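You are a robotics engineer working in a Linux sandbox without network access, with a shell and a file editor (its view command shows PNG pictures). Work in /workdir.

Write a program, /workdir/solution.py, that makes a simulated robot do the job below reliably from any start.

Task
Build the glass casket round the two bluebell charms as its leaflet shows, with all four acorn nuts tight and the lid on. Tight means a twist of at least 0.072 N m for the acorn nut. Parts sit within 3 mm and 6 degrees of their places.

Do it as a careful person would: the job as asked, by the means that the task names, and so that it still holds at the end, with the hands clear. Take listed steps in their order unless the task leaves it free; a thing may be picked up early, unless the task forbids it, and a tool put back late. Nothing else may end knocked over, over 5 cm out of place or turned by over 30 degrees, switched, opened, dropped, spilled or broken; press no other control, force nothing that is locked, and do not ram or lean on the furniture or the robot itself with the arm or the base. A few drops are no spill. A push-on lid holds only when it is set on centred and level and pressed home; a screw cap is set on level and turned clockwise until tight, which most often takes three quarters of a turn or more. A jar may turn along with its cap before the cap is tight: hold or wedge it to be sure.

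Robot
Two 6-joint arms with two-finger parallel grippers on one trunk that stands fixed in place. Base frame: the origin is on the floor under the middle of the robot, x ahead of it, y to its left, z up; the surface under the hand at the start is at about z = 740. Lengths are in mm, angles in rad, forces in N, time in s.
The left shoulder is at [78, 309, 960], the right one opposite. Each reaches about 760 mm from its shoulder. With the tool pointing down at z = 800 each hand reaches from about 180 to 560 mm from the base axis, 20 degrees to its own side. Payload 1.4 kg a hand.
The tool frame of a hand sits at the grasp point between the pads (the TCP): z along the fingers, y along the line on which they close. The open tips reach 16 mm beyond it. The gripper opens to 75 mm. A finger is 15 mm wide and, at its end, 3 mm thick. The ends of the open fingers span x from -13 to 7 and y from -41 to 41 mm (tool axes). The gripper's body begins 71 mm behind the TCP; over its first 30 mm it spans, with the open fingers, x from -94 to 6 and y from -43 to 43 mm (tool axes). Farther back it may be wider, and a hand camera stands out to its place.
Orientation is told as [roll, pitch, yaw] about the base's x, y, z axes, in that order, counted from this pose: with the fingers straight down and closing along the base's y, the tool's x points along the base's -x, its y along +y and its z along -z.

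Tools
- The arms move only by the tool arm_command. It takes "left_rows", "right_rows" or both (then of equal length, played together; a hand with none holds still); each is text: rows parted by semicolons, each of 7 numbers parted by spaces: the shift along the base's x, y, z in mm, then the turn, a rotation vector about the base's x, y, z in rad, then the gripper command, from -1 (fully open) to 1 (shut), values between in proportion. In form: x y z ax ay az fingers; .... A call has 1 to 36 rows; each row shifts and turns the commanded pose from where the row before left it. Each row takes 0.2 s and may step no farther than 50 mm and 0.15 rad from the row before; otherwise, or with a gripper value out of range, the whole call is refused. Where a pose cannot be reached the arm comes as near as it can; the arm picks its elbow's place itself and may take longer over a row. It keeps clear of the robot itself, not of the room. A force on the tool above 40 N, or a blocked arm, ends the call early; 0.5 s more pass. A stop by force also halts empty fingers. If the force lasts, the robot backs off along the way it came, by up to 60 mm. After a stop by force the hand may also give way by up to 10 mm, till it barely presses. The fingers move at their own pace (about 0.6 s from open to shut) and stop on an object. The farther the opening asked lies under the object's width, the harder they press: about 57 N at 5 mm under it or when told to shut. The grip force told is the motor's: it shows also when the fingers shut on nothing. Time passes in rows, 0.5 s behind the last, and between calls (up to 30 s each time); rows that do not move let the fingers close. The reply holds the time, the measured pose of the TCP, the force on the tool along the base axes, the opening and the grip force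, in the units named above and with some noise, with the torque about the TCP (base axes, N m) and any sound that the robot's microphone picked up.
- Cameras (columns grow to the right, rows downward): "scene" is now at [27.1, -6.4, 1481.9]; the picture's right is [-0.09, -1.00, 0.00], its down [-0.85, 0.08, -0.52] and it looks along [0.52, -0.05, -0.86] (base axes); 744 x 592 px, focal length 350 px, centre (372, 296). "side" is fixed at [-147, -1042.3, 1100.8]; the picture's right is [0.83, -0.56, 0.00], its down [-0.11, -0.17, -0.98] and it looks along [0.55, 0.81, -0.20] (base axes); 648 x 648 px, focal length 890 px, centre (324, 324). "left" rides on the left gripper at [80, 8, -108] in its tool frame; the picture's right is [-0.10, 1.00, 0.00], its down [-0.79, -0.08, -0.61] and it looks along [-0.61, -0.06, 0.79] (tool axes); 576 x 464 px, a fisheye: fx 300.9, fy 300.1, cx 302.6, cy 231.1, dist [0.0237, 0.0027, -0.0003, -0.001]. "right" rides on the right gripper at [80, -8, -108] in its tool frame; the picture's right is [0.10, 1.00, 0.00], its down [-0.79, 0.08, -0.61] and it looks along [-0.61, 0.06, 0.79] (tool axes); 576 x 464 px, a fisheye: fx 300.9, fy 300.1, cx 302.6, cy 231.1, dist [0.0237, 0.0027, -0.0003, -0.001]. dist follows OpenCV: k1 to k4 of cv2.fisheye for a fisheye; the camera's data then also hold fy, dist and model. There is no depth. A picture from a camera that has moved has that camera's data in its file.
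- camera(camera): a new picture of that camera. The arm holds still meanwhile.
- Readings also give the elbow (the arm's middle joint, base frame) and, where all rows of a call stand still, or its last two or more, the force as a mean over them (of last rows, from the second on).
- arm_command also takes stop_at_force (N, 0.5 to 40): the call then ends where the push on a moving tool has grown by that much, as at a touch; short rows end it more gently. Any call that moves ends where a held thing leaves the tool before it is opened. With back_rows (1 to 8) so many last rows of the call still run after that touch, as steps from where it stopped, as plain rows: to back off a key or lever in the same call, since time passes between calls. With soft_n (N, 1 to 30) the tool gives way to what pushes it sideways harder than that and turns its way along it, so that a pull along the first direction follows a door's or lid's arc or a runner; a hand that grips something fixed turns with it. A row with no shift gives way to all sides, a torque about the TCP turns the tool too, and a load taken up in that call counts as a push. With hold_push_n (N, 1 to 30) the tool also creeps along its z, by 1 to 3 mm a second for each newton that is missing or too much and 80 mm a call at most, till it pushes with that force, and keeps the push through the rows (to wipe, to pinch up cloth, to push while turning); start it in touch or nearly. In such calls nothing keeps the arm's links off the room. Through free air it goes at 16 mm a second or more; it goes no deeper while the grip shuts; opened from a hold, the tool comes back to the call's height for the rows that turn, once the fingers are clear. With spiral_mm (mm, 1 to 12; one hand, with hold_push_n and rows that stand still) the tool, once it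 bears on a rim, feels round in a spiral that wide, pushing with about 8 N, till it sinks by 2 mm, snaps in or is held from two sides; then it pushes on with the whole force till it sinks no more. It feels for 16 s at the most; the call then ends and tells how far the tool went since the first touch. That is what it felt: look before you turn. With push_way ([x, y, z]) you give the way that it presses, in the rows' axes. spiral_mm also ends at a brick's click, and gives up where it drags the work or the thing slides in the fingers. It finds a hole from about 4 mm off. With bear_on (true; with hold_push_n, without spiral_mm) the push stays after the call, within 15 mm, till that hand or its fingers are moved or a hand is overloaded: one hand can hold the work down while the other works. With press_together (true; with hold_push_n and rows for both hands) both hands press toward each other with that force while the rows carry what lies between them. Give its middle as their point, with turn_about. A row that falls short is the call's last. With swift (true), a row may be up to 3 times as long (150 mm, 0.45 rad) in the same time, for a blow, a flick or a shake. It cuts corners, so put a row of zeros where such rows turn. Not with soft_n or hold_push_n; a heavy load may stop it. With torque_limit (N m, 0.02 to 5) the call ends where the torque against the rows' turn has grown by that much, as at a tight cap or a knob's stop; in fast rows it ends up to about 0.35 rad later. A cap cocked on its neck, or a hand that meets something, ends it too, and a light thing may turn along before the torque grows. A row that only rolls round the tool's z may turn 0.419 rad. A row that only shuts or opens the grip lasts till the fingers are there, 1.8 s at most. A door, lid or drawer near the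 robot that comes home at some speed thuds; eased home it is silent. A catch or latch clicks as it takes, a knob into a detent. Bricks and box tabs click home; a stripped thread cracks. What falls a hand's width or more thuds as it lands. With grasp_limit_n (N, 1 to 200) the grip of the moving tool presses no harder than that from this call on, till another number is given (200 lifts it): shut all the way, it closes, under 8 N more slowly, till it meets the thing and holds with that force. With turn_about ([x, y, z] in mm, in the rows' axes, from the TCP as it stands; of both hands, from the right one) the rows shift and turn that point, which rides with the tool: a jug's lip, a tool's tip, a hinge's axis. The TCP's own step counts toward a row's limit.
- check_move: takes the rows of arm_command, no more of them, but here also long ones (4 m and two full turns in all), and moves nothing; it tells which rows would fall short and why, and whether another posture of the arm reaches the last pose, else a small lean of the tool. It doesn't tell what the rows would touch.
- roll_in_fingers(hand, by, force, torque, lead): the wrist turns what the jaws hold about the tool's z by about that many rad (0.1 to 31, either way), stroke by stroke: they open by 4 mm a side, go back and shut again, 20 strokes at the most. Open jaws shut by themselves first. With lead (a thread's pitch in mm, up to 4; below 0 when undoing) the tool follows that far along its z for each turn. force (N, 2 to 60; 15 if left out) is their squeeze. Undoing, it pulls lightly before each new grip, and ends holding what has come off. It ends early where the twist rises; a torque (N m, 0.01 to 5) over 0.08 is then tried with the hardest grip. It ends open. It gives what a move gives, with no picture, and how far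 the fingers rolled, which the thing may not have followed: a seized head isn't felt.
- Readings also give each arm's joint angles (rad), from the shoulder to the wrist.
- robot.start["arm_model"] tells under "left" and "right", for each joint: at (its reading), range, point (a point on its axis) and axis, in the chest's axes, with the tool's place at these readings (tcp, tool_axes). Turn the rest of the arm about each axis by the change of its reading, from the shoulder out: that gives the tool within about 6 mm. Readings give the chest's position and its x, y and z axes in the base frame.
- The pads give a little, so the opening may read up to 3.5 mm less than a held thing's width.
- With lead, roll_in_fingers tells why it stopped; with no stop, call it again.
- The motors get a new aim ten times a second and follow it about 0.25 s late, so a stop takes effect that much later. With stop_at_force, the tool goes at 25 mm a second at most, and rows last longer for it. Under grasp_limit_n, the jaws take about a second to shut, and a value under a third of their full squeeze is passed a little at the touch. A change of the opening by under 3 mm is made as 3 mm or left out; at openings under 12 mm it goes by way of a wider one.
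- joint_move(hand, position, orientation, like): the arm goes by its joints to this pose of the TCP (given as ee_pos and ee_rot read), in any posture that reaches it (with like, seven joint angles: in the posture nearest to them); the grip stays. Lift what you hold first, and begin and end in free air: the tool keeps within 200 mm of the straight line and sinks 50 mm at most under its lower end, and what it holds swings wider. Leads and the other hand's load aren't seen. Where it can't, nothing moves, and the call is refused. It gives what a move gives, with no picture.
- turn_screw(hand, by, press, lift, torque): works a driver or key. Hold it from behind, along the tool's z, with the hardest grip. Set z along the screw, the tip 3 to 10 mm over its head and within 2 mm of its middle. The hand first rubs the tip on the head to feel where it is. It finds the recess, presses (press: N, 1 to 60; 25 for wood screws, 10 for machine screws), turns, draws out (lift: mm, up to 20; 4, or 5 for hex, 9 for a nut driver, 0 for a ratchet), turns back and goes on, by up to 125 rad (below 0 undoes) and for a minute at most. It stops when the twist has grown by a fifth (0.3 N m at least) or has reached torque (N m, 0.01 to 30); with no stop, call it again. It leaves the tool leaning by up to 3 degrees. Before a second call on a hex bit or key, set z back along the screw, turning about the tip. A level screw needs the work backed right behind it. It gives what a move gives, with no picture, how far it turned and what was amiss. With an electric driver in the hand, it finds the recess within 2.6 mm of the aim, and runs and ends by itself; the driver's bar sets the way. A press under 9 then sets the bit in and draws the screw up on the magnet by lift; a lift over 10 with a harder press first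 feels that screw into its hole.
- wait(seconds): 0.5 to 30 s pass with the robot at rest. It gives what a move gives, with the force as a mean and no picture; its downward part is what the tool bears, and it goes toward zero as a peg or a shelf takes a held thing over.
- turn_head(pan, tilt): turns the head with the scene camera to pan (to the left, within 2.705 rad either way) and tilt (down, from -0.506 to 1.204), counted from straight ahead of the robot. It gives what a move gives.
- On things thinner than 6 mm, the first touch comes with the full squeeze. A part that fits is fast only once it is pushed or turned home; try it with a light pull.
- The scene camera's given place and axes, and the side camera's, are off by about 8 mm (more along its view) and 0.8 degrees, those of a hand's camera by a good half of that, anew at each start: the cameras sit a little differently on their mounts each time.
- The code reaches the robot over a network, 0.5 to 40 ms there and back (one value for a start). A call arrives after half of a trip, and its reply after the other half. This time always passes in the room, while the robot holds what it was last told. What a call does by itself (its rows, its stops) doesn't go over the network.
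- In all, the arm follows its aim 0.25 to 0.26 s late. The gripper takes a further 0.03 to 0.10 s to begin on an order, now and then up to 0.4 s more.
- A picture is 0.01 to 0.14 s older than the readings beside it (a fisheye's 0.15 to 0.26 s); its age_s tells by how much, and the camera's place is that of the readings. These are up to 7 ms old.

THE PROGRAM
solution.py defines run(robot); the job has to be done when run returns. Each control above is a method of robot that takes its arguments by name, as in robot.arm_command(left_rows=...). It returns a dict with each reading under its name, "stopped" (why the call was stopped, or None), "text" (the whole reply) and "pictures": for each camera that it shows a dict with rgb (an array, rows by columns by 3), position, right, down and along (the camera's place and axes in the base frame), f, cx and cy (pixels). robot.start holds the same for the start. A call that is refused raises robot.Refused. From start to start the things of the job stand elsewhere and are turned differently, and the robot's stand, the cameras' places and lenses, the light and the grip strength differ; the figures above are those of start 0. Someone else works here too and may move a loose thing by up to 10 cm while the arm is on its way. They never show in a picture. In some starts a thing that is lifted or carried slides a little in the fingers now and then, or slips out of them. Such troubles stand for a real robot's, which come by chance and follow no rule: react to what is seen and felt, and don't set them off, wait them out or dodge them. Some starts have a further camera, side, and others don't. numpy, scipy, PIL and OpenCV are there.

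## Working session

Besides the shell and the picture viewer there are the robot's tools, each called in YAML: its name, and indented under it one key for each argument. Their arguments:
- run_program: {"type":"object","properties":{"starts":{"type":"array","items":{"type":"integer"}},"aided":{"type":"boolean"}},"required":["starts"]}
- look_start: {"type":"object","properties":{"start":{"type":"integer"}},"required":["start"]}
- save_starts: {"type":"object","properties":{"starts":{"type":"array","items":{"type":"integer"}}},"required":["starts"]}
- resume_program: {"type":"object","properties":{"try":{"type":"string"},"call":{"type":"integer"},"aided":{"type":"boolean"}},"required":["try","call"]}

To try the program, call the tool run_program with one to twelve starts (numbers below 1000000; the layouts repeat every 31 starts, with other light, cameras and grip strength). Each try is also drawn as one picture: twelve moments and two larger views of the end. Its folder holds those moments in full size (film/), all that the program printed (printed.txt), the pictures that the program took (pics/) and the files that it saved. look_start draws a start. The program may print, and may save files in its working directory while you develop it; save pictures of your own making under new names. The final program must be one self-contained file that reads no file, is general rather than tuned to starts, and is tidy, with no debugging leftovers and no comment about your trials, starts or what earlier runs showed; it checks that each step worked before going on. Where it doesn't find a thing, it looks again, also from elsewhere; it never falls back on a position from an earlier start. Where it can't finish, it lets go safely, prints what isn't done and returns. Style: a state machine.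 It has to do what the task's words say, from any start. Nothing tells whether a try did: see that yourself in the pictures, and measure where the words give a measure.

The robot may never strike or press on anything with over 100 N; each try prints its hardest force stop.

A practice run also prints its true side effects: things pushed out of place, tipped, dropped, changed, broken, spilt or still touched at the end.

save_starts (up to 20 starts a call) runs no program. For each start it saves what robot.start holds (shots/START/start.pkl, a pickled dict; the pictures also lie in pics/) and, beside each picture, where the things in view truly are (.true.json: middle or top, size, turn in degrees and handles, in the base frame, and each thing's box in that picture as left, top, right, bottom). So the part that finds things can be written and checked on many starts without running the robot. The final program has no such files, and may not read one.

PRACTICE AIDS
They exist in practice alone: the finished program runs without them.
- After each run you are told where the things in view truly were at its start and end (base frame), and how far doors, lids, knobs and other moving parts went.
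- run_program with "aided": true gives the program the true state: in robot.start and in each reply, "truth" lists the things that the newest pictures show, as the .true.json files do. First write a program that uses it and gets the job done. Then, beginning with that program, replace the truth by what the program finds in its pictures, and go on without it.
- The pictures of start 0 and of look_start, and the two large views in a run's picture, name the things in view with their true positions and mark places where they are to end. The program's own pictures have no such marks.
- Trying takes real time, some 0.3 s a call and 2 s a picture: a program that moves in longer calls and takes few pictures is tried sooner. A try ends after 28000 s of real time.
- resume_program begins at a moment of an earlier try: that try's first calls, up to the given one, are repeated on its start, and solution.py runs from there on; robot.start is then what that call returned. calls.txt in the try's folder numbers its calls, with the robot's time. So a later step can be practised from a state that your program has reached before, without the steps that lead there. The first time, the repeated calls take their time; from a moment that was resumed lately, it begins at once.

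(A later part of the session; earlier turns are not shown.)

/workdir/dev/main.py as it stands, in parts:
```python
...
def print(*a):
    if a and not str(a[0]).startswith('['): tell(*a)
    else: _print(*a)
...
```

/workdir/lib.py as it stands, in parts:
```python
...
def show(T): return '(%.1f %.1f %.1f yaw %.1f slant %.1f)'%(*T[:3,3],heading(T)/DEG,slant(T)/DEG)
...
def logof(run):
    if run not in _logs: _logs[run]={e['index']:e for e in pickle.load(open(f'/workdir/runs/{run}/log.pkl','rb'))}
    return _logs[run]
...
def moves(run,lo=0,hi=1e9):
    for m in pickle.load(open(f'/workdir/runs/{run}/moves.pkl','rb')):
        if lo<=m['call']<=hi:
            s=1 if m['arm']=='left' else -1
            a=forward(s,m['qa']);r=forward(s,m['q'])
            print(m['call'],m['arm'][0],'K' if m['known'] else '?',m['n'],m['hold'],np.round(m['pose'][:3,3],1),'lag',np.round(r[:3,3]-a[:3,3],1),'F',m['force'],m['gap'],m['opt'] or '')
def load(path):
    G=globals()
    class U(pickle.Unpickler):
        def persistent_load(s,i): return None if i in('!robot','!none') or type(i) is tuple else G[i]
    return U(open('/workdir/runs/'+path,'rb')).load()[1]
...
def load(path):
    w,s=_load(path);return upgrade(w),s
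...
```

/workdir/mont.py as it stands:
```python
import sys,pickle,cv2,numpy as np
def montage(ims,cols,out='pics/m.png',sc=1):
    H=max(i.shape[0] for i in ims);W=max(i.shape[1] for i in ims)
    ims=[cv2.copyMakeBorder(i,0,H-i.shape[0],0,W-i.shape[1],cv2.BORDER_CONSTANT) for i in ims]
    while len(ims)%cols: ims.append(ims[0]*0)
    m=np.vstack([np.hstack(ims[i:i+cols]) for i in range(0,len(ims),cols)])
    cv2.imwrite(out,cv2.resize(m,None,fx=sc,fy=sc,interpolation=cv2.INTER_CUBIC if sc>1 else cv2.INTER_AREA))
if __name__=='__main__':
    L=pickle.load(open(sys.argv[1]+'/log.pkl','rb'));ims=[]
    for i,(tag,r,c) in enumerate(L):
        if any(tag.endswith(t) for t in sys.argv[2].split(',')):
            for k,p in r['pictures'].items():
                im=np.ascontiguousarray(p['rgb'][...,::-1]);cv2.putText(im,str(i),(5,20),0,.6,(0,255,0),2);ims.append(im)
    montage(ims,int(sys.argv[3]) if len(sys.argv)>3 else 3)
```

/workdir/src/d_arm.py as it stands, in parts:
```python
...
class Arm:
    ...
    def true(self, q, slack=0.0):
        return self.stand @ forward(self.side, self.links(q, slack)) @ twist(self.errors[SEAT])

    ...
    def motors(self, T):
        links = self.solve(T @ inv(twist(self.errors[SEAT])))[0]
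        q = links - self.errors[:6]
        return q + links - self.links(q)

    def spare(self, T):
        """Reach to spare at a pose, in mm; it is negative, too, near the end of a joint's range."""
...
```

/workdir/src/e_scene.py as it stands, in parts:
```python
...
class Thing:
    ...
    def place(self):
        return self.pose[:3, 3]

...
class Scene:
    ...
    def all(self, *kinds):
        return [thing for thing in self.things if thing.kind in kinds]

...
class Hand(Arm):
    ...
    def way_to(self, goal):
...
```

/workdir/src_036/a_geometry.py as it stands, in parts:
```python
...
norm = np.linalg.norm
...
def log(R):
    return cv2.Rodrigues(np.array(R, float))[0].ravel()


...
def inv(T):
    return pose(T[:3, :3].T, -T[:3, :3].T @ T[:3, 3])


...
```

```bash
cd /workdir; export OMP_NUM_THREADS=1; awk -F'[][]' '$2>=1090 && $2<=1125' runs/039_start69/detail.txt | cut -c1-220; python3 -c "
from lib import *
moves('039_start69',1105,1122)
moves('039_start69',745,756)
"; grep -n "^ *111[0-9]" runs/039_start69/calls.txt | cut -c1-200
```

```text
[1095]    down (-0.38 0.00 -1.24 | 0.12 -0.10 -0.39)
[1099]    study l nut 0.97 (346.6 145.7 746.4 yaw 1.1 slant 90.0) [351. 146.]
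[1101]    study l nut 1.12 (346.1 146.2 746.4 yaw 0.3 slant 90.0) [354. 146.]
[1101] take nut left tilt -35 cost 6.28 (346.1 146.2 746.4 yaw 0.3 slant 90.0) -> (340.0 -192.0 740.5 yaw -60.0 slant 5.0)
[1103]    confirm nut 0.57 [-0.06 -1.15  0.01]
[1103]    refit nut 1.06 (-0.48 -1.02 0.00 | 0.00 0.01 -2.05)
[1112]    touch 0.45 (-0.61 0.34 0.45 | 0.35 0.92 0.13)
[1121]    down (-73.27 354.81 -0.09 | 42.65 75.19 47.64)
[1122] SOUND ['heard: thud, thud']
1105 l K 1 1 [359.7 145.4 756.9] lag [-6.5 -1.6 -2.3] F [ 0.3 -1.1 -0.2] 27.0 
1106 l K 1 1 [363.8 144.2 759.3] lag [-4.2 -2.4 -1.2] F [-2.2  0.9  1. ] 27.0 
1107 l K 1 1 [361.7 145.1 758.5] lag [-4.3 -2.5 -1.9] F [-0.1  0.6  0.5] 27.0 
1108 l K 1 1 [361.1 145.8 756.9] lag [-5.  -1.9 -1. ] F [-0.5  0.8  0.3] 27.0 
1109 l K 1 1 [360.8 145.8 756.5] lag [-6.  -1.4  1.1] F [-1.4 -0.5  0.6] 27.0 
1110 l K 1 1 [360.9 145.6 756.4] lag [-6.8 -1.2  3.5] F [-2.9  1.9  2.4] 27.0 
1111 l K 1 1 [361.2 145.6 756.2] lag [-7.3 -0.8  5.8] F [-2.2  0.2  3.1] 27.0 
1112 l K 1 1 [361.2 145.5 756.1] lag [-7.2 -0.7  8.2] F [-2.1  1.   3.6] 27.0 
1113 l K 0 2 [361.1 143.7 756.1] lag [-7.3 -2.4  8.2] F [ 2.5 -1.   2.3] 11.4 {'grasp_limit_n': 30}
1114 l K 8 1 [361.3 144.9 781.8] lag [-7.  -1.4 -6.4] F [ 0.5  0.  -0.5] 11.4 
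1116 l K 49 2 [282.2 163.3 754.2] lag [-54.6 358.5 -46.6] F [ 0.4 -1.1  0.9] 11.4 
1117 l ? 1 1 [280.9 163.6 751.2] lag [-2.1  1.  -0.5] F [-1.4 -0.1  0.8] 11.4 
1118 l ? 1 1 [281.3 163.5 750.7] lag [-2.4  1.7  1.5] F [-2.5  1.1  1.5] 11.4 
1119 l ? 1 1 [281.7 163.4 750.3] lag [-2.5  2.4  3.6] F [ 0.4 -1.4  0.8] 11.4 
1120 l ? 1 1 [281.4 162.9 750.2] lag [-3.6  2.7  6. ] F [-1.7  0.9  4.1] 11.4 
1121 l ? 1 1 [281.5 162.9 750.1] lag [-3.6  2.7  8.4] F [-1.7  0.2  4.5] 11.4 
1122 l ? 0 2 [281.5 160.7 750.6] lag [-3.5  0.6  8.9] F [-1.1 -0.1  4.2] 26.3 
745 l K 21 2 [342.5 114.9 784.5] lag [ 1.7 -2.7 -0. ] F [0.3 0.4 0.9] 27.0 
747 l K 6 1 [339.5 116.7 759.3] lag [ 1.9 -2.3 -1.4] F [-0.3 -0.6  0.2] 27.0 
748 l K 1 1 [339.7 117.  757.2] lag [ 1.4 -2.6 -0.9] F [0.3 0.2 0.5] 27.0 
749 l K 1 1 [340.1 116.9 755.8] lag [ 1.3 -2.9  0.2] F [-2.7  2.   7.6] 27.0 
750 l K 1 1 [340.1 117.2 755.6] lag [ 0.9 -3.5  2.6] F [-4.5  2.6  9.9] 27.0 
751 l K 1 1 [339.9 117.2 755.4] lag [ 1.  -3.2  4.9] F [-5.4  3.1 13.9] 26.9 
752 l K 1 1 [339.8 117.4 755.1] lag [ 0.9 -2.8  7.1] F [-8.8  4.6 19.5] 26.9 
753 l K 1 1 [339.7 117.4 754.7] lag [ 0.9 -2.7  9.4] F [-11.3   7.1  23.2] 26.9 
754 l ? 0 2 [340.6 117.9 756. ] lag [0. 0. 0.] F [-0.4 -0.2  0.3] 21.8 {'grasp_limit_n': 30}
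755 l ? 0 2 [340.8 117.9 756. ] lag [ 0.  -0.2  0. ] F [-0.5  0.7  2. ] 26.9 
756 l ? 7 1 [339.2 118.9 803.4] lag [-1.4  1.  -2.7] F [-0.2 -0.3 -5.7] 26.9 
1110:1110 2024.8 s arm_command
1111:1111 2025.7 s arm_command
1112:1112 2026.7 s arm_command
1113:1113 2028.7 s arm_command
1114:1114 2031.0 s arm_command
1115:1115 2033.7 s arm_command
1116:1116 2037.2 s arm_command
1117:1117 2038.2 s arm_command
1118:1118 2039.1 s arm_command
1119:1119 2040.0 s arm_command
```

```bash
cd /workdir; cat src/g_survey.py src/f_sight.py
```

```text
# ---------------------------------------------------------------- knowing where everything is

LARGE = ("base", "cushion", "rack", "rim", "lid")
PANES = ("long pane", "short pane")
SMALL = {"charm": 2, "nut": 4}
HEAD_VIEWS = ((0, 0.95), (-0.4, 1.05), (0.4, 1.05), (0, 0.7))
LEAST_SCORE = {"charm": 0.27, "nut": 0.8}


class Surveyor(Rig):
    """Finds the large things with the head's camera, and the small ones with those of the hands."""

    def __init__(self, robot):
        super().__init__(robot)
        self.head_error = np.eye(4)

    @property
    def base(self):
        return self.scene.one("base")

    def carrier(self, thing):
        return next((other for other in self.scene.things if thing in other.parts), None)

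    def nearest_arm(self, place):
        return min(self.arms, key=lambda arm: arm.distance(place))

    def head_view(self, pan, tilt):
        for arm in self.arms:
            if not arm.parked:
                arm.park()
        self.call("turn_head", pan=pan, tilt=tilt)
        view = View(self.robot.camera(camera="scene")["pictures"]["scene"])
        view.pose = self.head_error @ view.pose
        return view

    def take_stock(self):
        for angles in HEAD_VIEWS:
            found = lay_out(self.head_view(*angles))
            missing = [kind for kind in LARGE if not found.all(kind)]
            if not missing:
                self.scene.things, self.scene.outline = found.things, found.outline
                return
        raise Trouble("not found: " + ", ".join(missing))

    def calibrate_arms(self):
        """Calibrates both arms, and brings what only the head has seen into line with what they saw."""
        large = self.scene.all(*LARGE)
        surveyed = {thing: thing.pose for thing in self.scene.things}
        outline = np.c_[self.scene.outline, np.zeros(len(self.scene.outline))]
        for arm in self.arms:
            calibrate(self, arm, [self.base] + sorted(set(large) - {self.base}, key=lambda thing: arm.distance(thing.place))[:2])
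            seen = [thing for thing in large if thing.anchor is not None]
            if len(seen) < 2:
                raise Trouble("the %s hand's camera does not find the parts" % arm.name)
            change = rigid_match(np.array([surveyed[thing][:3, 3] for thing in seen]), np.array([thing.place for thing in seen]))
            for thing in self.scene.things:
                if thing.anchor is None and thing.kind not in ("slab", "guard") and self.carrier(thing) is None:
                    thing.put(change @ surveyed[thing])
            self.scene.outline = apply(change, outline)[:, :2].astype(np.float32)
        self.head_error, self.calibrated = change @ self.head_error, True
        self.scene.one("rim board").put(shift(z=TABLE - self.scene.one("rim").place[2]) @ self.scene.one("rim").pose)

    def review(self, angles=HEAD_VIEWS[0], radius=150):
        """Finds anew, with the head's camera, the large things that have been moved. Gives the picture."""
        view, held = self.head_view(*angles), [arm.held for arm in self.arms]
        for thing in self.scene.all(*LARGE):
            if thing in held or self.carrier(thing) is not None:
                continue
            others = [other for other in self.scene.things if other not in (thing, *thing.parts)
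                      and other.kind not in (*SMALL, "rim board")]
            chart, paint = chart_of(self.scene, view, others, 0), paint_of(thing)
            here, fit = chart.locate(paint, thing.pose, 12, 0.08), chart.locate(paint, thing.pose, radius, np.pi / 2)
            say('   review', thing.kind, here.score, fit.score, dif(thing.pose, fit.pose))
            if fit.score > max(here.score + 0.12, 0.4):
                thing.put(fit.pose)
                thing.anchor = None
                if thing.kind == "rim" and norm((thing.place - self.scene.one("rim board").place)[:2]) > 40:
                    thing.put(chart.locate(paint, shift(z=TABLE - thing.place[2]) @ thing.pose, 20, 0.1).pose)
        return view

    def overviews(self, arm):
        """Poses from which a hand's camera looks down on the table."""
        poses = [hand_pose(shoulder(arm.side) + rz(azimuth) @ (r, 0, z), azimuth + turn, tilt)
                 for azimuth in np.arange(-40, 81, 15) * DEG * -arm.side for r in (240, 330, 420, 510) for z in (-40, 60)
                 for turn in (0, 1.3, -1.3) for tilt in (0, 0.3)]
        return [T for T in poses if arm.spare(T) > SPARE and T[0, 3] > 200 and arm.room(T) > 30]

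    def is_new(self, kind, place, but=None, share=1.0):
        return all(norm((thing.middle - place)[:2]) > share * (14, 26, 30)[(thing.kind, kind).count("charm")]
                   for thing in self.scene.all(*SMALL) if thing is not but)

    def strangers(self, view, but=None, close=True, everywhere=False):
        """Nuts and charms in a picture that are not known yet, as (kind, place); and the view that was searched."""
        low = self.scene.all(*SMALL, "nut board")
        chart = chart_of(self.scene, view, [thing for thing in self.scene.things if thing not in low], 3 if close else 1, everywhere)
        for board in self.scene.all("nut board") if close else ():
            fit = refine([chart.view.showing(40 * chart.tints["table"])], board.shape, board.pose, (3, 3, 0.01, 1e-4, 1e-4, 0.01), 4)
            board.pose = fit.pose if fit.score > 0.3 else board.pose
        found = []
        for _, kind, place in chart.small_things(close):
            if everywhere:
                for _ in range(2):
                    place = view.on_level(view.pixel(place), levels_at(self.scene, place, 0)[-1] + 9)
            room = self.scene.free_around(place[None], low + self.scene.all(*PLATES, *PANES) * everywhere)[0]
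            if abs(place[1]) < 560 and room > 1 and self.is_new(kind, place, but):
                found.append((kind, place))
        return found, chart.view

    def missing(self):
        return [kind for kind, count in SMALL.items() for _ in range(count - len(self.scene.all(kind)))]

    def search_table(self, centre, dropped=False):
        """Looks over the table, first near that place, until all charms and nuts are known."""
        found, blanks = self.strangers(self.review(), close=False)[0], []
        spots = GRID[self.scene.free_around(GRID, self.scene.all(*SMALL, *PLATES, *PANES)) > 4]
        weight = 1 / (1 + (norm(spots - centre[:2], axis=1) / 150) ** 2)
        poses = [(arm, T) for arm in self.arms if arm.held is None for T in self.overviews(arm)]

        def overlooked(view, margin):
            return np.all([overlooks(view, spots + margin * corner) for corner in CORNERS], axis=0)

        def gain(arm, T):
            arm.open_view.pose = T @ arm.mount
            return weight[overlooked(arm.open_view, 8)].sum() * (0.6 if arm.parked else 1)

        for k in range(16):
            say('overview', k, [(k, p[:2].round()) for k, p in found])
            for kind, place in found:
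                fresh = self.is_new(kind, place) and sum(norm(place - blank) < 20 for blank in blanks) < 2
                if self.missing() and fresh and not self.take_in(kind, place):
                    blanks.append(place)
            if not self.missing():
                return
            if k == 6:
                found = self.strangers(self.review(HEAD_VIEWS[1]), close=False)[0]
                continue
            arm, T = poses.pop(np.argmax([gain(*entry) for entry in poses]))
            arm.grip = -1.0
            arm.travel(T)
            found, view = self.strangers(arm.look(), everywhere=dropped or k > 3)
            weight[overlooked(arm.open_view, 8)] *= 0.3
            weight[overlooked(view, 14)] *= 0.1
        raise Trouble("not found: a " + " and a ".join(self.missing()))

    def take_in(self, kind, place):
        """Studies what may be a charm or nut, and keeps it if it is one."""
        thing = self.scene.add(kind, flat(*place[:2], levels_at(self.scene, place, 0.1)[-1], 0))
        try:
            self.study(thing, SMALL)
        except Lost:
            self.scene.things.remove(thing)
            return False
        kin = [other for other in self.scene.all(thing.kind) if other is not thing]
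        if len(kin) == SMALL[thing.kind]:
            # One too many: one of the others has been moved since it was seen.
            loose = [other for other in kin if self.carrier(other) is None]
            self.scene.things.remove(min(loose or [thing], key=lambda other: norm(other.place - thing.place)))
        return True

    def study(self, thing, kinds=()):
        """Looks at a charm or nut from two sides, to tell how it lies and which of the kinds it is."""
        views, free, upright = [], [arm for arm in self.arms if arm.held is None], stands(thing) and not kinds
        for turn in (0.7, -0.9):
            _, T, arm = min(((*arm.overlook(thing.middle, turn), arm) for arm in free),
                            key=lambda way: way[0] + 0.1 * way[2].distance(thing.middle) + 1000 * bool(views and way[2] is not views[0].arm))
            if T is None:
                raise Lost(thing, "cannot be looked at")
            arm.grip = -1.0
            arm.travel(T)
            views.append(arm.look())
            place, spread = thing.middle, 8
            if len(views) == 1 or not thing.studied:
                near = [other for _, other in self.strangers(views[-1], thing)[0] if norm(other - place) < 45]
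                place, spread = min(near, key=lambda other: norm(other - thing.middle), default=place), 18
            thing.studied, hope = False, 0
            for kind in kinds or [thing.kind]:
                fit = fit_nut(self.scene, views, place, spread, upright) if kind == "nut" else fit_charm(self.scene, views, place, spread)
                say('   study', arm.name[0], kind, fit.score, fit.pose is not None and show(fit.pose), place[:2].round())
                merit = fit.score / LEAST_SCORE[kind] / (1 if kinds else 0.85)
                hope = max(hope, merit)
                if merit > 1 and self.is_new(kind, fit.pose[:3, 3], thing, 0.6):
                    thing.become(kind, fit.pose)
                    thing.studied, thing.views = True, views
                    break
            if hope < 0.5:
                break
        if not thing.studied:
            raise Lost(thing)

    def look_at(self, place, turn, distance=110):
        """A picture of a place by the nearer of the free hands."""
        arm = min(self.arms, key=lambda arm: (arm.held is not None, arm.distance(place)))
        arm.grip = -1.0
        arm.travel(arm.viewpoint(place, turn, distance=distance))
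        return arm.look()

    def find_again(self, thing):
        """Seeks a large part that has been moved or has fallen."""
        fallen = []
        for angles, turn in zip(HEAD_VIEWS, (0.3, -0.9, 1.0)):
            self.review(angles, 250)
            view = self.look_at(thing.place + 15 * UP, turn, 130)
            apart = view if thing is self.base else view.without(*self.base.bodies())
            if sight(self, apart, thing, 25) or sight(self, apart, thing, within=110, turn=np.pi / 2):
                return
            fallen.append(fit_fallen(self.scene, view, thing, thing.place))
            say('   fallen', thing.kind, fallen[-1].score, fallen[-1].pose is not None and show(fallen[-1].pose))
            if best(fallen).score > 0.5 - 0.08 * len(fallen):
                thing.put(best(fallen).pose)
                return
        raise Lost(thing, "is not found")


# ---------------------------------------------------------------- finding the large parts again

def in_sight(view, thing, share=0.55, within=300):
    eye = apply(inv(thing.pose), view.pose[:3, 3])
    return norm(eye) < within and len(edge_pixels(view, thing.shape, thing.pose)[0]) > share * len(thing.shape.edges(eye)[0])


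RESTING = (20, 20, 0.2, 0.002, 0.002, 0.15)
LEVEL, NEARLY_LEVEL = (20, 20, 0.5, 0.004, 0.004, 0.15), (20, 20, 3, 0.02, 0.02, 0.15)
PLATES = ("base", "cushion", "rack", "rim board", "nut board")


def facing(view, T):
    """How squarely the camera sees a flat part: 0 for edge-on."""
    return abs(T[:3, 2] @ unit(T[:3, 3] - view.pose[:3, 3]))


def rest_level(T):
    return TABLE + RIM_REST * (T[2, 3] > TABLE + 8)


def rests(kind, T):
    """Whether a large part at that pose stands level on the table, or the rim on its board."""
    return slant(T) < 3 * DEG and abs(T[2, 3] - (rest_level(T) if kind == "rim" else TABLE)) < 6


def chart_of(scene, view, but=(), margin=3, plates=False):
    """The chart of a picture, with the things in `but` left out, or all of them but their flat tops."""
    bodies = [body for thing in but if thing.kind not in ("wall", "guard") for body in thing.bodies(plates and thing.kind in PLATES)]
    return Chart(view.without(*bodies, margin=margin), GRID[scene.free_around(GRID) > 15])


def past_load(view):
    """The view without what the hand holds."""
    return view if view.arm.held is None else view.without(*view.arm.held.bodies())


def fit_standing(view, shape, T, span):
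    """Fits a shape that stands about level, within `span` pixels of pose T."""
    guesses = [moved(T, np.r_[0, 0, 0, 0, 0, turn]) for turn in np.arange(-3, 4) * 0.03]
    free = search(view, shape, T, span)
    starts = [T] + slide(view, shape, guesses, span, True)[:4] + ([] if free.pose is None else [levelled(free.pose)])
    fits = sorted((refine([view], shape, start, LEVEL, 4, T) for start in starts), key=lambda fit: -fit.score)
    return best(refine([view], shape, fit.pose, NEARLY_LEVEL, 3) for fit in fits[:3]), free


def sight(rig, view, thing, span=12, least=0.3, within=0, turn=0.25):
    """Fits a part that stands level on the table or its board, and learns from it. Tells whether it was found.

    With `within`, the part is first sought by its colours that far around.
    """
    shape, guess, clear = thing.shape, thing.pose, past_load(view)
    if within:
        rough = chart_of(rig.scene, clear).locate(paint_of(thing), guess, within, turn)
        say('   rough', thing.kind, rough.score, dif(guess, rough.pose))
        if rough.score < 0.25:
            return False
        guess = rough.pose
    fit = fit_standing(clear, shape, guess, span)[0] if rig.calibrated else search(clear, shape, guess, span)
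    say('   fit', thing.kind, fit.score, fit.count, fit.pose is not None and dif(guess, fit.pose))
    if fit.score < least or slant(fit.pose) > 12 * DEG or rig.calibrated and not rests(thing.kind, fit.pose):
        return False
    thing.anchor = rig.learn(view, fit, rest_level(guess), thing.anchor)
    for other in rig.scene.things:
        if other.anchor is not None:
            other.put(flat(*rig.anchors[other.anchor]))
    clear.pose = view.pose
    thing.put(levelled(refine([clear], shape, fit.pose, RESTING, 3, thing.pose).pose))
    return True


def register(view, thing, span=8):
    """Takes the camera's pose from a large part in the picture, however that stands."""
    standing, free = fit_standing(past_load(view), thing.shape, thing.pose, span)
    fit = free if free.score > standing.score + 0.02 else standing
    if fit.score < 0.25:
        raise Lost(thing)
    view.pose = thing.pose @ inv(fit.pose) @ view.pose


def fit_fallen(scene, view, thing, place):
    """A large part near that place, level or leaning on other things."""
    chart, tilts = chart_of(scene, view), np.arange(-60, 61, 12) * DEG
    rough = [chart.locate(paint_of(thing), flat(*place[:2], TABLE + z, 0), 110, np.pi / 2) for z in range(0, 61, 12)]
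    starts = [fit.pose @ shift(z=6) @ pose(rz(turn) @ rot((a, b, 0))) @ shift(z=-6) for fit in sorted(rough, key=lambda fit: -fit.score)[:3]
              for a, b, turn in itertools.product(tilts, tilts, (-0.12, 0, 0.12))]
    fits = [refine([view], thing.shape, T) for T in slide(view, thing.shape, starts, 22)[:25]]
    base = scene.one("base")
    return best(fit for fit in fits if fit.pose[2, 3] > TABLE - 6 and fit.count > 50
                and (thing is base or base.distance(apply(fit.pose, thing.skin())).min() > -4))


CALIBRATION_VIEWS = ((0, 0.3, 0, 130), (-0.9, 0.1, 0.2, 110), (-1.8, 0, -0.2, 90), (-0.7, 0.7, 0, 80), (0, -0.4, 0.1, 80),
                     (0.6, 0.6, -0.1, 90), (1.8, 0.1, 0.2, 90), (1.0, -0.3, -0.2, 80), (0, 0, 0, 70))


def calibrate(rig, arm, things):
    """Looks at known parts from many sides, to learn the arm's errors and its camera's seat."""
    things = sorted(things, key=lambda thing: arm.distance(thing.place))
    views = []
    for k, (turn, tilt, lean, distance) in enumerate(CALIBRATION_VIEWS):
        target = things[0] if tilt < 0 else things[k % len(things)]
        arm.travel(arm.viewpoint(target.place + (0, 0, 15), turn, tilt, lean, distance + 40 * (k < 2)))
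        views.append(arm.look())
        if k == 1:
            arm.find_mount(views)
        for view in views if k == 1 else views[-1:] if k > 1 else ():
            for thing in things:
                view.pose = arm.true(view.q, view.slack) @ arm.mount
                if in_sight(view, thing):
                    sight(rig, view, thing, 15, within=70 * (k < 3 or thing.anchor is None))
    arm.find_mount(views)
```

```bash
cd /workdir; export OMP_NUM_THREADS=1; cat src/a_geometry.py | sed -n 60,181p; python3 -c "
from lib import *
for m in pickle.load(open('runs/039_start69/moves.pkl','rb')):
    if 1113<=m['call']<=1117: print(m['call'],m['q0'],m['q'],m['qa'])
"; ls runs/039_start69 runs/039_start69/film
```

```text
    if R is not None:
        T[:3, :3] = R
    return T


def inv(T):
    return pose(T[:3, :3].T, -T[:3, :3].T @ T[:3, 3])


def apply(T, P):
    return np.asarray(P, float) @ T[:3, :3].T + T[:3, 3]


def shift(x=0.0, y=0.0, z=0.0):
    return pose(None, (x, y, z))


def flat(x, y, z, yaw):
    return pose(rz(yaw), (x, y, z))


def twist(v):
    return pose(rot(v[3:]), v[:3])


def between(A, B):
    """Shift and turn, along the base's axes, that bring pose A to pose B."""
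    return np.r_[B[:3, 3] - A[:3, 3], log(B[:3, :3] @ A[:3, :3].T)]


def moved(T, step):
    return pose(rot(step[3:]) @ T[:3, :3], T[:3, 3] + step[:3])


def heading(T):
    return np.arctan2(T[1, 0] - T[0, 1], T[0, 0] + T[1, 1])


def slant(T):
    return np.arccos(np.clip(T[2, 2], -1, 1))


def wrap(a, period=2 * np.pi):
    return (a + period / 2) % period - period / 2


def unit(v):
    return np.asarray(v, float) / (norm(v) + 1e-12)


def levelled(T):
    return flat(*T[:3, 3], heading(T))


def rigid_match(before, after):
    """The shift and turn on the table that best brings points to their new places."""
    a, b = ((points - points.mean(0)) @ (1, 1j, 0) for points in (before, after))
    turn = np.angle((b * a.conj()).sum())
    return flat(*(after.mean(0) - rz(turn) @ before.mean(0))[:2], 0, turn)


def hand_pose(p, yaw, tilt=0.0, lean=0.0):
    """Tool pose; tilt swings the fingers away from the camera, lean to the side."""
    return pose(rz(yaw) @ ry(-tilt) @ rx(lean) @ DOWN, p)


# ---------------------------------------------------------------- arm kinematics

JOINT_LOW = np.array([-2.583, -1.535, 0.035, -1.535, 0.035, -2.059])
JOINT_HIGH = np.array([3.019, 2.059, 3.054, 1.535, 3.106, 2.059])
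UPPER_ARM, FOREARM, WRIST = 264.0, np.array([245.0, 0, 60]), 74.0
WRIST_TO_TCP = np.array([-44.0, 0, -166.3])
LINK_MASS = np.array([0, 1.3, 1.0, 0.45, 0.35, 0.6])


def shoulder(side):
    return np.array([60.0, 300.0 * side, 960.0])


def chain(side, q):
    """The tool pose, and a point on and the direction of each joint's axis."""
    points, axes = np.zeros((6, 3)), np.zeros((6, 3))
    R, points[0], axes[0] = rz(-side * q[0]), shoulder(side), -side * UP
    points[1], axes[1:4] = points[0] + 20 * R[:, 0], R[:, 1]
    R = R @ ry(q[1])
    points[2] = points[1] + UPPER_ARM * R[:, 2]
    R = R @ ry(q[2] - np.pi / 2)
    points[3] = points[2] + R @ FOREARM
    R = R @ ry(q[3] - np.pi / 2)
    points[4:], axes[4] = points[3] - WRIST * R[:, 2], side * R[:, 0]
    R = R @ rx(side * (q[4] - np.pi / 2)) @ rz(side * q[5])
    axes[5] = side * R[:, 2]
    return pose(R @ DOWN, points[5] + R @ WRIST_TO_TCP), points, axes


def forward(side, q):
    return chain(side, q)[0]


def inverse(side, T):
    """Joint angles for a tool pose, and the reach that the arm has to spare there."""
    w = apply(T, WRIST_TO_TCP) - shoulder(side)
    azimuth = np.arctan2(w[1], w[0])
    M = rz(-azimuth) @ T[:3, :3] @ DOWN
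    pitch, roll = np.arctan2(M[0, 2], M[2, 2]), np.arcsin(np.clip(-M[1, 2], -1, 1))
    N = (ry(pitch) @ rx(roll)).T @ M
    x, z = np.hypot(w[0], w[1]) - 20 + WRIST * np.sin(pitch), w[2] + WRIST * np.cos(pitch)
    a, b, d = UPPER_ARM, norm(FOREARM), np.hypot(x, z)
    bend = np.arccos(np.clip((d * d - a * a - b * b) / (2 * a * b), -1, 1))
    lift = np.arctan2(x, z) - np.arctan2(b * np.sin(bend), a + b * np.cos(bend))
    elbow = bend + np.arctan2(FOREARM[2], FOREARM[0])
    return np.array([-side * azimuth, lift, elbow, pitch - lift - elbow + np.pi,
                     side * roll + np.pi / 2, side * np.arctan2(N[1, 0], N[0, 0])]), a + b - d


def gravity_torques(side, q):
    T, points, axes = chain(side, q)
    centres = (points + np.vstack([points[1:], apply(T, (-35, 0, -90))])) / 2
    centres[5] = apply(T, (-35, 0, -90))
    mass = np.cumsum(LINK_MASS[::-1])[::-1, None]
    moment = np.cumsum((centres * LINK_MASS[:, None])[::-1], 0)[::-1] - mass * points
    return 9.8e-3 * (moment[:, 0] * axes[:, 1] - moment[:, 1] * axes[:, 0])
1113 [0.36 1.25 1.04 1.43 1.38 0.28] [0.36 1.26 1.03 1.43 1.37 0.28] [0.36 1.29 0.98 1.43 1.38 0.25]
1114 [0.36 1.26 1.03 1.43 1.37 0.28] [0.36 1.19 1.05 1.47 1.37 0.28] [0.36 1.2  0.99 1.51 1.38 0.25]
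1116 [0.36 1.19 1.05 1.47 1.37 0.28] [0.39 0.94 1.69 1.03 1.35 0.3 ] [ 1.08  0.82  1.68 -0.27  1.6   0.03]
1117 [0.39 0.94 1.69 1.03 1.35 0.3 ] [0.39 0.95 1.68 1.03 1.35 0.3 ] [0.39 0.95 1.68 1.03 1.35 0.3 ]
runs/039_start69:
calls.txt
ck_0534_gather_nuts.pkl
ck_0534_recover.pkl
ck_0566_fit_rim.pkl
ck_0566_gather_nuts.pkl
ck_0619_fit_nuts.pkl
ck_0680_fit_nuts.pkl
ck_0756_recover.pkl
ck_0764_fit_nuts.pkl
ck_0767_recover.pkl
ck_0774_fit_nuts.pkl
ck_0786_recover.pkl
ck_0794_fit_nuts.pkl
ck_0856_fit_nuts.pkl
ck_1005_fit_nuts.pkl
ck_1128_recover.pkl
ck_1184_recover.pkl
ck_1245_recover.pkl
detail.txt
film
film.png
log.pkl
moves.pkl
pics
printed.txt
solution.py

runs/039_start69/film:
00_474s.png
01_560s.png
02_656s.png
03_768s.png
04_899s.png
05_1052s.png
06_1294s.png
07_1373s.png
08_1619s.png
09_1896s.png
10_2152s.png
11_2380s.png
```

```bash
cd /workdir; export OMP_NUM_THREADS=1; cat > t.py <<'E'
from lib import *
w,s=load('039_start69/ck_1005_fit_nuts.pkl')
e=logof('039_start69')[1103]
for k,T in e['things']: print(k,show(T))
M={m['call']:m for m in pickle.load(open('runs/039_start69/moves.pkl','rb'))}
a=w.left;a.errors=e['errors'];a.q=M[1114]['q'];a.gap=11.4
nut=min(w.scene.all('nut'),key=lambda t:norm(t.place[:2]-(346,146)) if not t.seated else 1e9)
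T=[T for k,T in e['things'] if k=='nut' and norm(T[:2,3]-(346,146))<15][0]
nut.pose=T
a.held=nut;a.hold=inv(M[1113]['pose'])@T
goal=a.true(M[1116]['qa'])
print(show(goal))
for P in a.way_to(goal): print(show(P),a.motors(P),a.spare(P))
print('right',M[max(c for c in M if M[c]['arm']=='right' and c<1116)]['pose'])
E
python3 t.py; sed -n 1112,1120p runs/039_start69/calls.txt; ls runs/039_start69/pics | wc -l
```

```text
slab (0.0 0.0 0.0 yaw 0.0 slant 0.0)
cushion (370.9 11.2 752.5 yaw 89.9 slant 0.6)
rim board (586.4 -6.8 740.0 yaw 89.4 slant 0.0)
lid (371.3 -429.1 740.0 yaw -0.5 slant 0.0)
base (370.1 11.3 740.2 yaw 89.5 slant 0.0)
rack (496.9 400.9 739.9 yaw -108.1 slant 0.0)
short pane (370.7 68.3 751.8 yaw 179.5 slant 0.0)
long pane (333.2 11.7 751.8 yaw 89.5 slant 0.0)
short pane (369.6 -45.7 751.8 yaw 179.5 slant 0.0)
long pane (407.1 11.0 751.8 yaw -90.5 slant 0.0)
nut board (514.3 -138.6 740.0 yaw -178.1 slant 0.0)
leaflet (661.0 157.9 740.0 yaw 0.4 slant 0.0)
rim (370.1 11.3 798.2 yaw 89.5 slant 0.0)
wall (865.5 159.4 740.0 yaw 0.4 slant 0.0)
leaflet (661.9 -505.0 740.0 yaw -1.7 slant 0.0)
bead board (517.1 -302.5 740.0 yaw -0.6 slant 0.0)
charm (370.7 36.8 763.2 yaw -178.8 slant 3.7)
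charm (370.4 -15.2 761.7 yaw -179.2 slant 0.8)
nut (346.1 146.2 746.4 yaw 0.3 slant 90.0)
nut (332.6 -45.3 802.2 yaw 89.5 slant 0.0)
guard (0.0 0.0 0.0 yaw 0.0 slant 0.0)
nut (407.7 68.0 802.2 yaw 89.5 slant 0.0)
nut (333.7 68.7 802.2 yaw 89.5 slant 0.0)
(336.0 -185.2 781.3 yaw -61.2 slant 131.3)
(254.7 200.0 945.9 yaw 0.2 slant 144.4) [0.32 0.46 1.67 1.59 1.4  0.24] -104.42861401636566
(336.0 -185.2 946.3 yaw -61.2 slant 131.3) [1.08 0.54 1.43 0.26 1.6  0.02] 89.27716934441742
(336.0 -185.2 781.3 yaw -61.2 slant 131.3) [ 1.08  0.82  1.68 -0.27  1.6   0.03] 128.94043023538825
right [[  -0.58    0.81   -0.    202.91]
 [   0.81    0.58   -0.01 -498.37]
 [  -0.01   -0.01   -1.    995.15]
 [   0.      0.      0.      1.  ]]
1112 2026.7 s arm_command
1113 2028.7 s arm_command
1114 2031.0 s arm_command
1115 2033.7 s arm_command
1116 2037.2 s arm_command
1117 2038.2 s arm_command
1118 2039.1 s arm_command
1119 2040.0 s arm_command
1120 2041.0 s arm_command
264
```

```bash
cd /workdir; export OMP_NUM_THREADS=1; awk -F'[][]' '$2>=1122' runs/039_start69/detail.txt | cut -c1-200 | head -60; grep -n "take lid" -A6 runs/036_start69/detail.txt | head -20; python3 - <<'E'
import pickle
L=pickle.load(open('/workdir/runs/039_start69/log.pkl','rb'))
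for e in L:
    for t in e['truth'] or []:
        if t['name']=='casket lid': print(e['index'],t['centre'],t['yaw']);break
    else: continue
    break
E
```

```text
[1122] SOUND ['heard: thud, thud']
[1126]    study l nut 0.39 (292.6 165.0 746.5 yaw 117.7 slant 90.0) [274. 163.]
[1128]    study l nut -0.0 (300.4 161.8 746.5 yaw 177.4 slant 90.0) [274. 163.]
[1128] fit_nuts: the nut is not where it was
[1128] 
[1128] CHECKPOINT 1128_recover
[1128] STATE recover 1072 2054.0
[1131]    review lid 0.93 0.93 (0.50 -15.50 0.00 | 0.00 0.00 -1.10)
[1131]    review base 0.83 0.83 (-5.00 -0.50 0.00 | 0.00 0.00 -2.53)
[1131]    review rack 0.73 0.73 (-1.50 4.00 0.00 | 0.00 0.00 -0.33)
[1131] overview 0 [('nut', array([ 328., -475.])), ('nut', array([ 361., -477.])), ('nut', array([ 407., -478.])), ('nut', array([ 386., -477.]))]
[1133]    study r charm 0.17 (338.7 -454.7 746.3 yaw 121.3 slant 18.9) [ 328. -475.]
[1133]    study r nut 0.74 (345.4 -464.3 746.4 yaw -176.1 slant 90.0) [ 328. -475.]
[1135]    study r charm 0.11 (339.0 -451.9 745.4 yaw 126.9 slant 22.9) [ 328. -475.]
[1135]    study r nut 0.77 (344.4 -463.7 746.4 yaw -174.6 slant 90.0) [ 328. -475.]
[1137]    study r charm 0.13 (355.2 -486.5 740.0 yaw 136.4 slant 0.0) [ 361. -477.]
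[1137]    study r nut 0.66 (364.8 -464.6 746.4 yaw -178.5 slant 90.0) [ 361. -477.]
[1139]    study r charm 0.1 (349.4 -454.7 746.9 yaw 31.4 slant 22.1) [ 361. -477.]
[1139]    study r nut 0.62 (367.2 -466.6 746.4 yaw 176.9 slant 90.0) [ 361. -477.]
[1141]    study r charm 0.14 (416.1 -455.7 746.2 yaw 2.1 slant 24.7) [ 407. -478.]
[1141]    study r nut 0.68 (410.6 -465.5 746.4 yaw -174.8 slant 90.0) [ 407. -478.]
[1143]    study r charm 0.05 (388.2 -488.6 740.0 yaw 148.1 slant 0.0) [ 407. -478.]
[1143]    study r nut 0.69 (409.9 -464.7 746.4 yaw -176.9 slant 90.0) [ 407. -478.]
[1145]    study r charm 0.14 (382.8 -488.2 746.5 yaw 132.8 slant 18.7) [ 386. -477.]
[1145]    study r nut 0.66 (385.6 -464.9 746.5 yaw -176.0 slant 90.0) [ 386. -477.]
[1147]    study r charm 0.08 (379.4 -458.1 740.0 yaw -172.1 slant 0.0) [ 386. -477.]
[1147]    study r nut 0.66 (387.6 -465.4 746.4 yaw -177.1 slant 90.0) [ 386. -477.]
[1149] overview 1 []
[1151] overview 2 []
[1154] overview 3 []
[1156] overview 4 []
[1159] overview 5 []
[1161] overview 6 []
[1164]    review lid 0.88 0.88 (0.50 -11.50 0.00 | 0.00 0.00 -1.46)
[1164]    review base 0.84 0.84 (-4.00 6.50 0.00 | 0.00 0.00 -0.03)
[1164]    review rack 0.77 0.77 (-1.00 6.50 0.00 | 0.00 0.00 -0.03)
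[1164] overview 7 []
[1166] overview 8 []
[1168] overview 9 []
[1171] overview 10 []
[1173] overview 11 []
[1175] overview 12 []
[1177] overview 13 []
[1180] overview 14 []
[1182] overview 15 []
[1184] recover: not found: a nut
[1184] 
[1184] CHECKPOINT 1184_recover
[1184] STATE recover 1177 2211.8
[1187]    review lid 0.92 0.92 (0.00 -15.50 0.00 | 0.00 0.00 -1.10)
[1187]    review base 0.83 0.83 (-5.50 -1.00 0.00 | 0.00 0.00 -1.76)
[1187]    review rack 0.73 0.73 (-1.50 3.50 0.00 | 0.00 0.00 -0.33)
[1187] overview 0 [('nut', array([ 410., -477.])), ('nut', array([ 328., -475.])), ('nut', array([ 379., -477.])), ('nut', array([ 346., -475.]))]
[1189]    study r charm 0.13 (400.7 -488.0 740.0 yaw 130.5 slant 0.0) [ 410. -477.]
[1189]    study r nut 0.71 (422.8 -465.5 746.5 yaw -177.6 slant 90.0) [ 410. -477.]
[1191]    study r charm 0.13 (405.2 -455.1 746.7 yaw -9.7 slant 20.5) [ 410. -477.]
[1191]    study r nut 0.63 (425.8 -459.4 746.5 yaw -135.2 slant 90.0) [ 410. -477.]
[1193]    study r charm 0.14 (336.0 -453.4 740.0 yaw 121.2 slant 0.0) [ 328. -475.]
[1193]    study r nut 0.74 (345.7 -464.5 746.4 yaw -175.3 slant 90.0) [ 328. -475.]
[1195]    study r charm 0.13 (339.3 -454.0 740.0 yaw -16.7 slant 0.0) [ 328. -475.]
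65:[74] take lid right tilt 0 cost 5.08 (389.5 -12.0 740.2 yaw 17.7 slant 0.0) -> (364.0 -432.0 740.0 yaw 0.0 slant 0.0)
66-[76] sight right lid True (-0.14 1.19 -0.15 | 0.00 0.00 0.25) 3 3
67-[82] STOP arm_command stopped in row 6 (right hand): the held thing left the tool; the commanded pose is now the measured one
68-[82] place_base: the lid slipped out of the fingers
69-[82] CHECKPOINT 0082_recover
70-[82] STATE recover 232 215.9
71-[86]    review cushion 0.87 0.87 (-2.00 1.50 0.00 | 0.00 0.00 -0.74)
--
79:[88] take lid right tilt 0 cost 5.08 (364.9 -30.9 739.9 yaw 13.5 slant 0.0) -> (364.0 -432.0 740.0 yaw 0.0 slant 0.0)
80-[90] sight right lid True (-0.75 0.30 -0.08 | 0.00 0.00 0.01) 4 4
81-[98]    hold lid 0.55 89 (0.22 0.00 -0.55 | -0.16 0.28 -0.00) 0.55 (-0.01 0.00 -0.03 | -0.01 0.03 0.01)
82-[106]    down (-0.60 0.06 -1.66 | 0.18 0.39 -0.24)
83-[108] CHECKPOINT 0108_place_base
84-[108] STATE place_base 271 263.5
85-[108] take base left tilt 0 cost 0.0 (545.6 196.9 740.3 yaw 178.8 slant 0.0) -> (360.0 10.0 740.0 yaw 90.0 slant 0.0)
537 [377.0, -434.0, 753.0] 179.0
```

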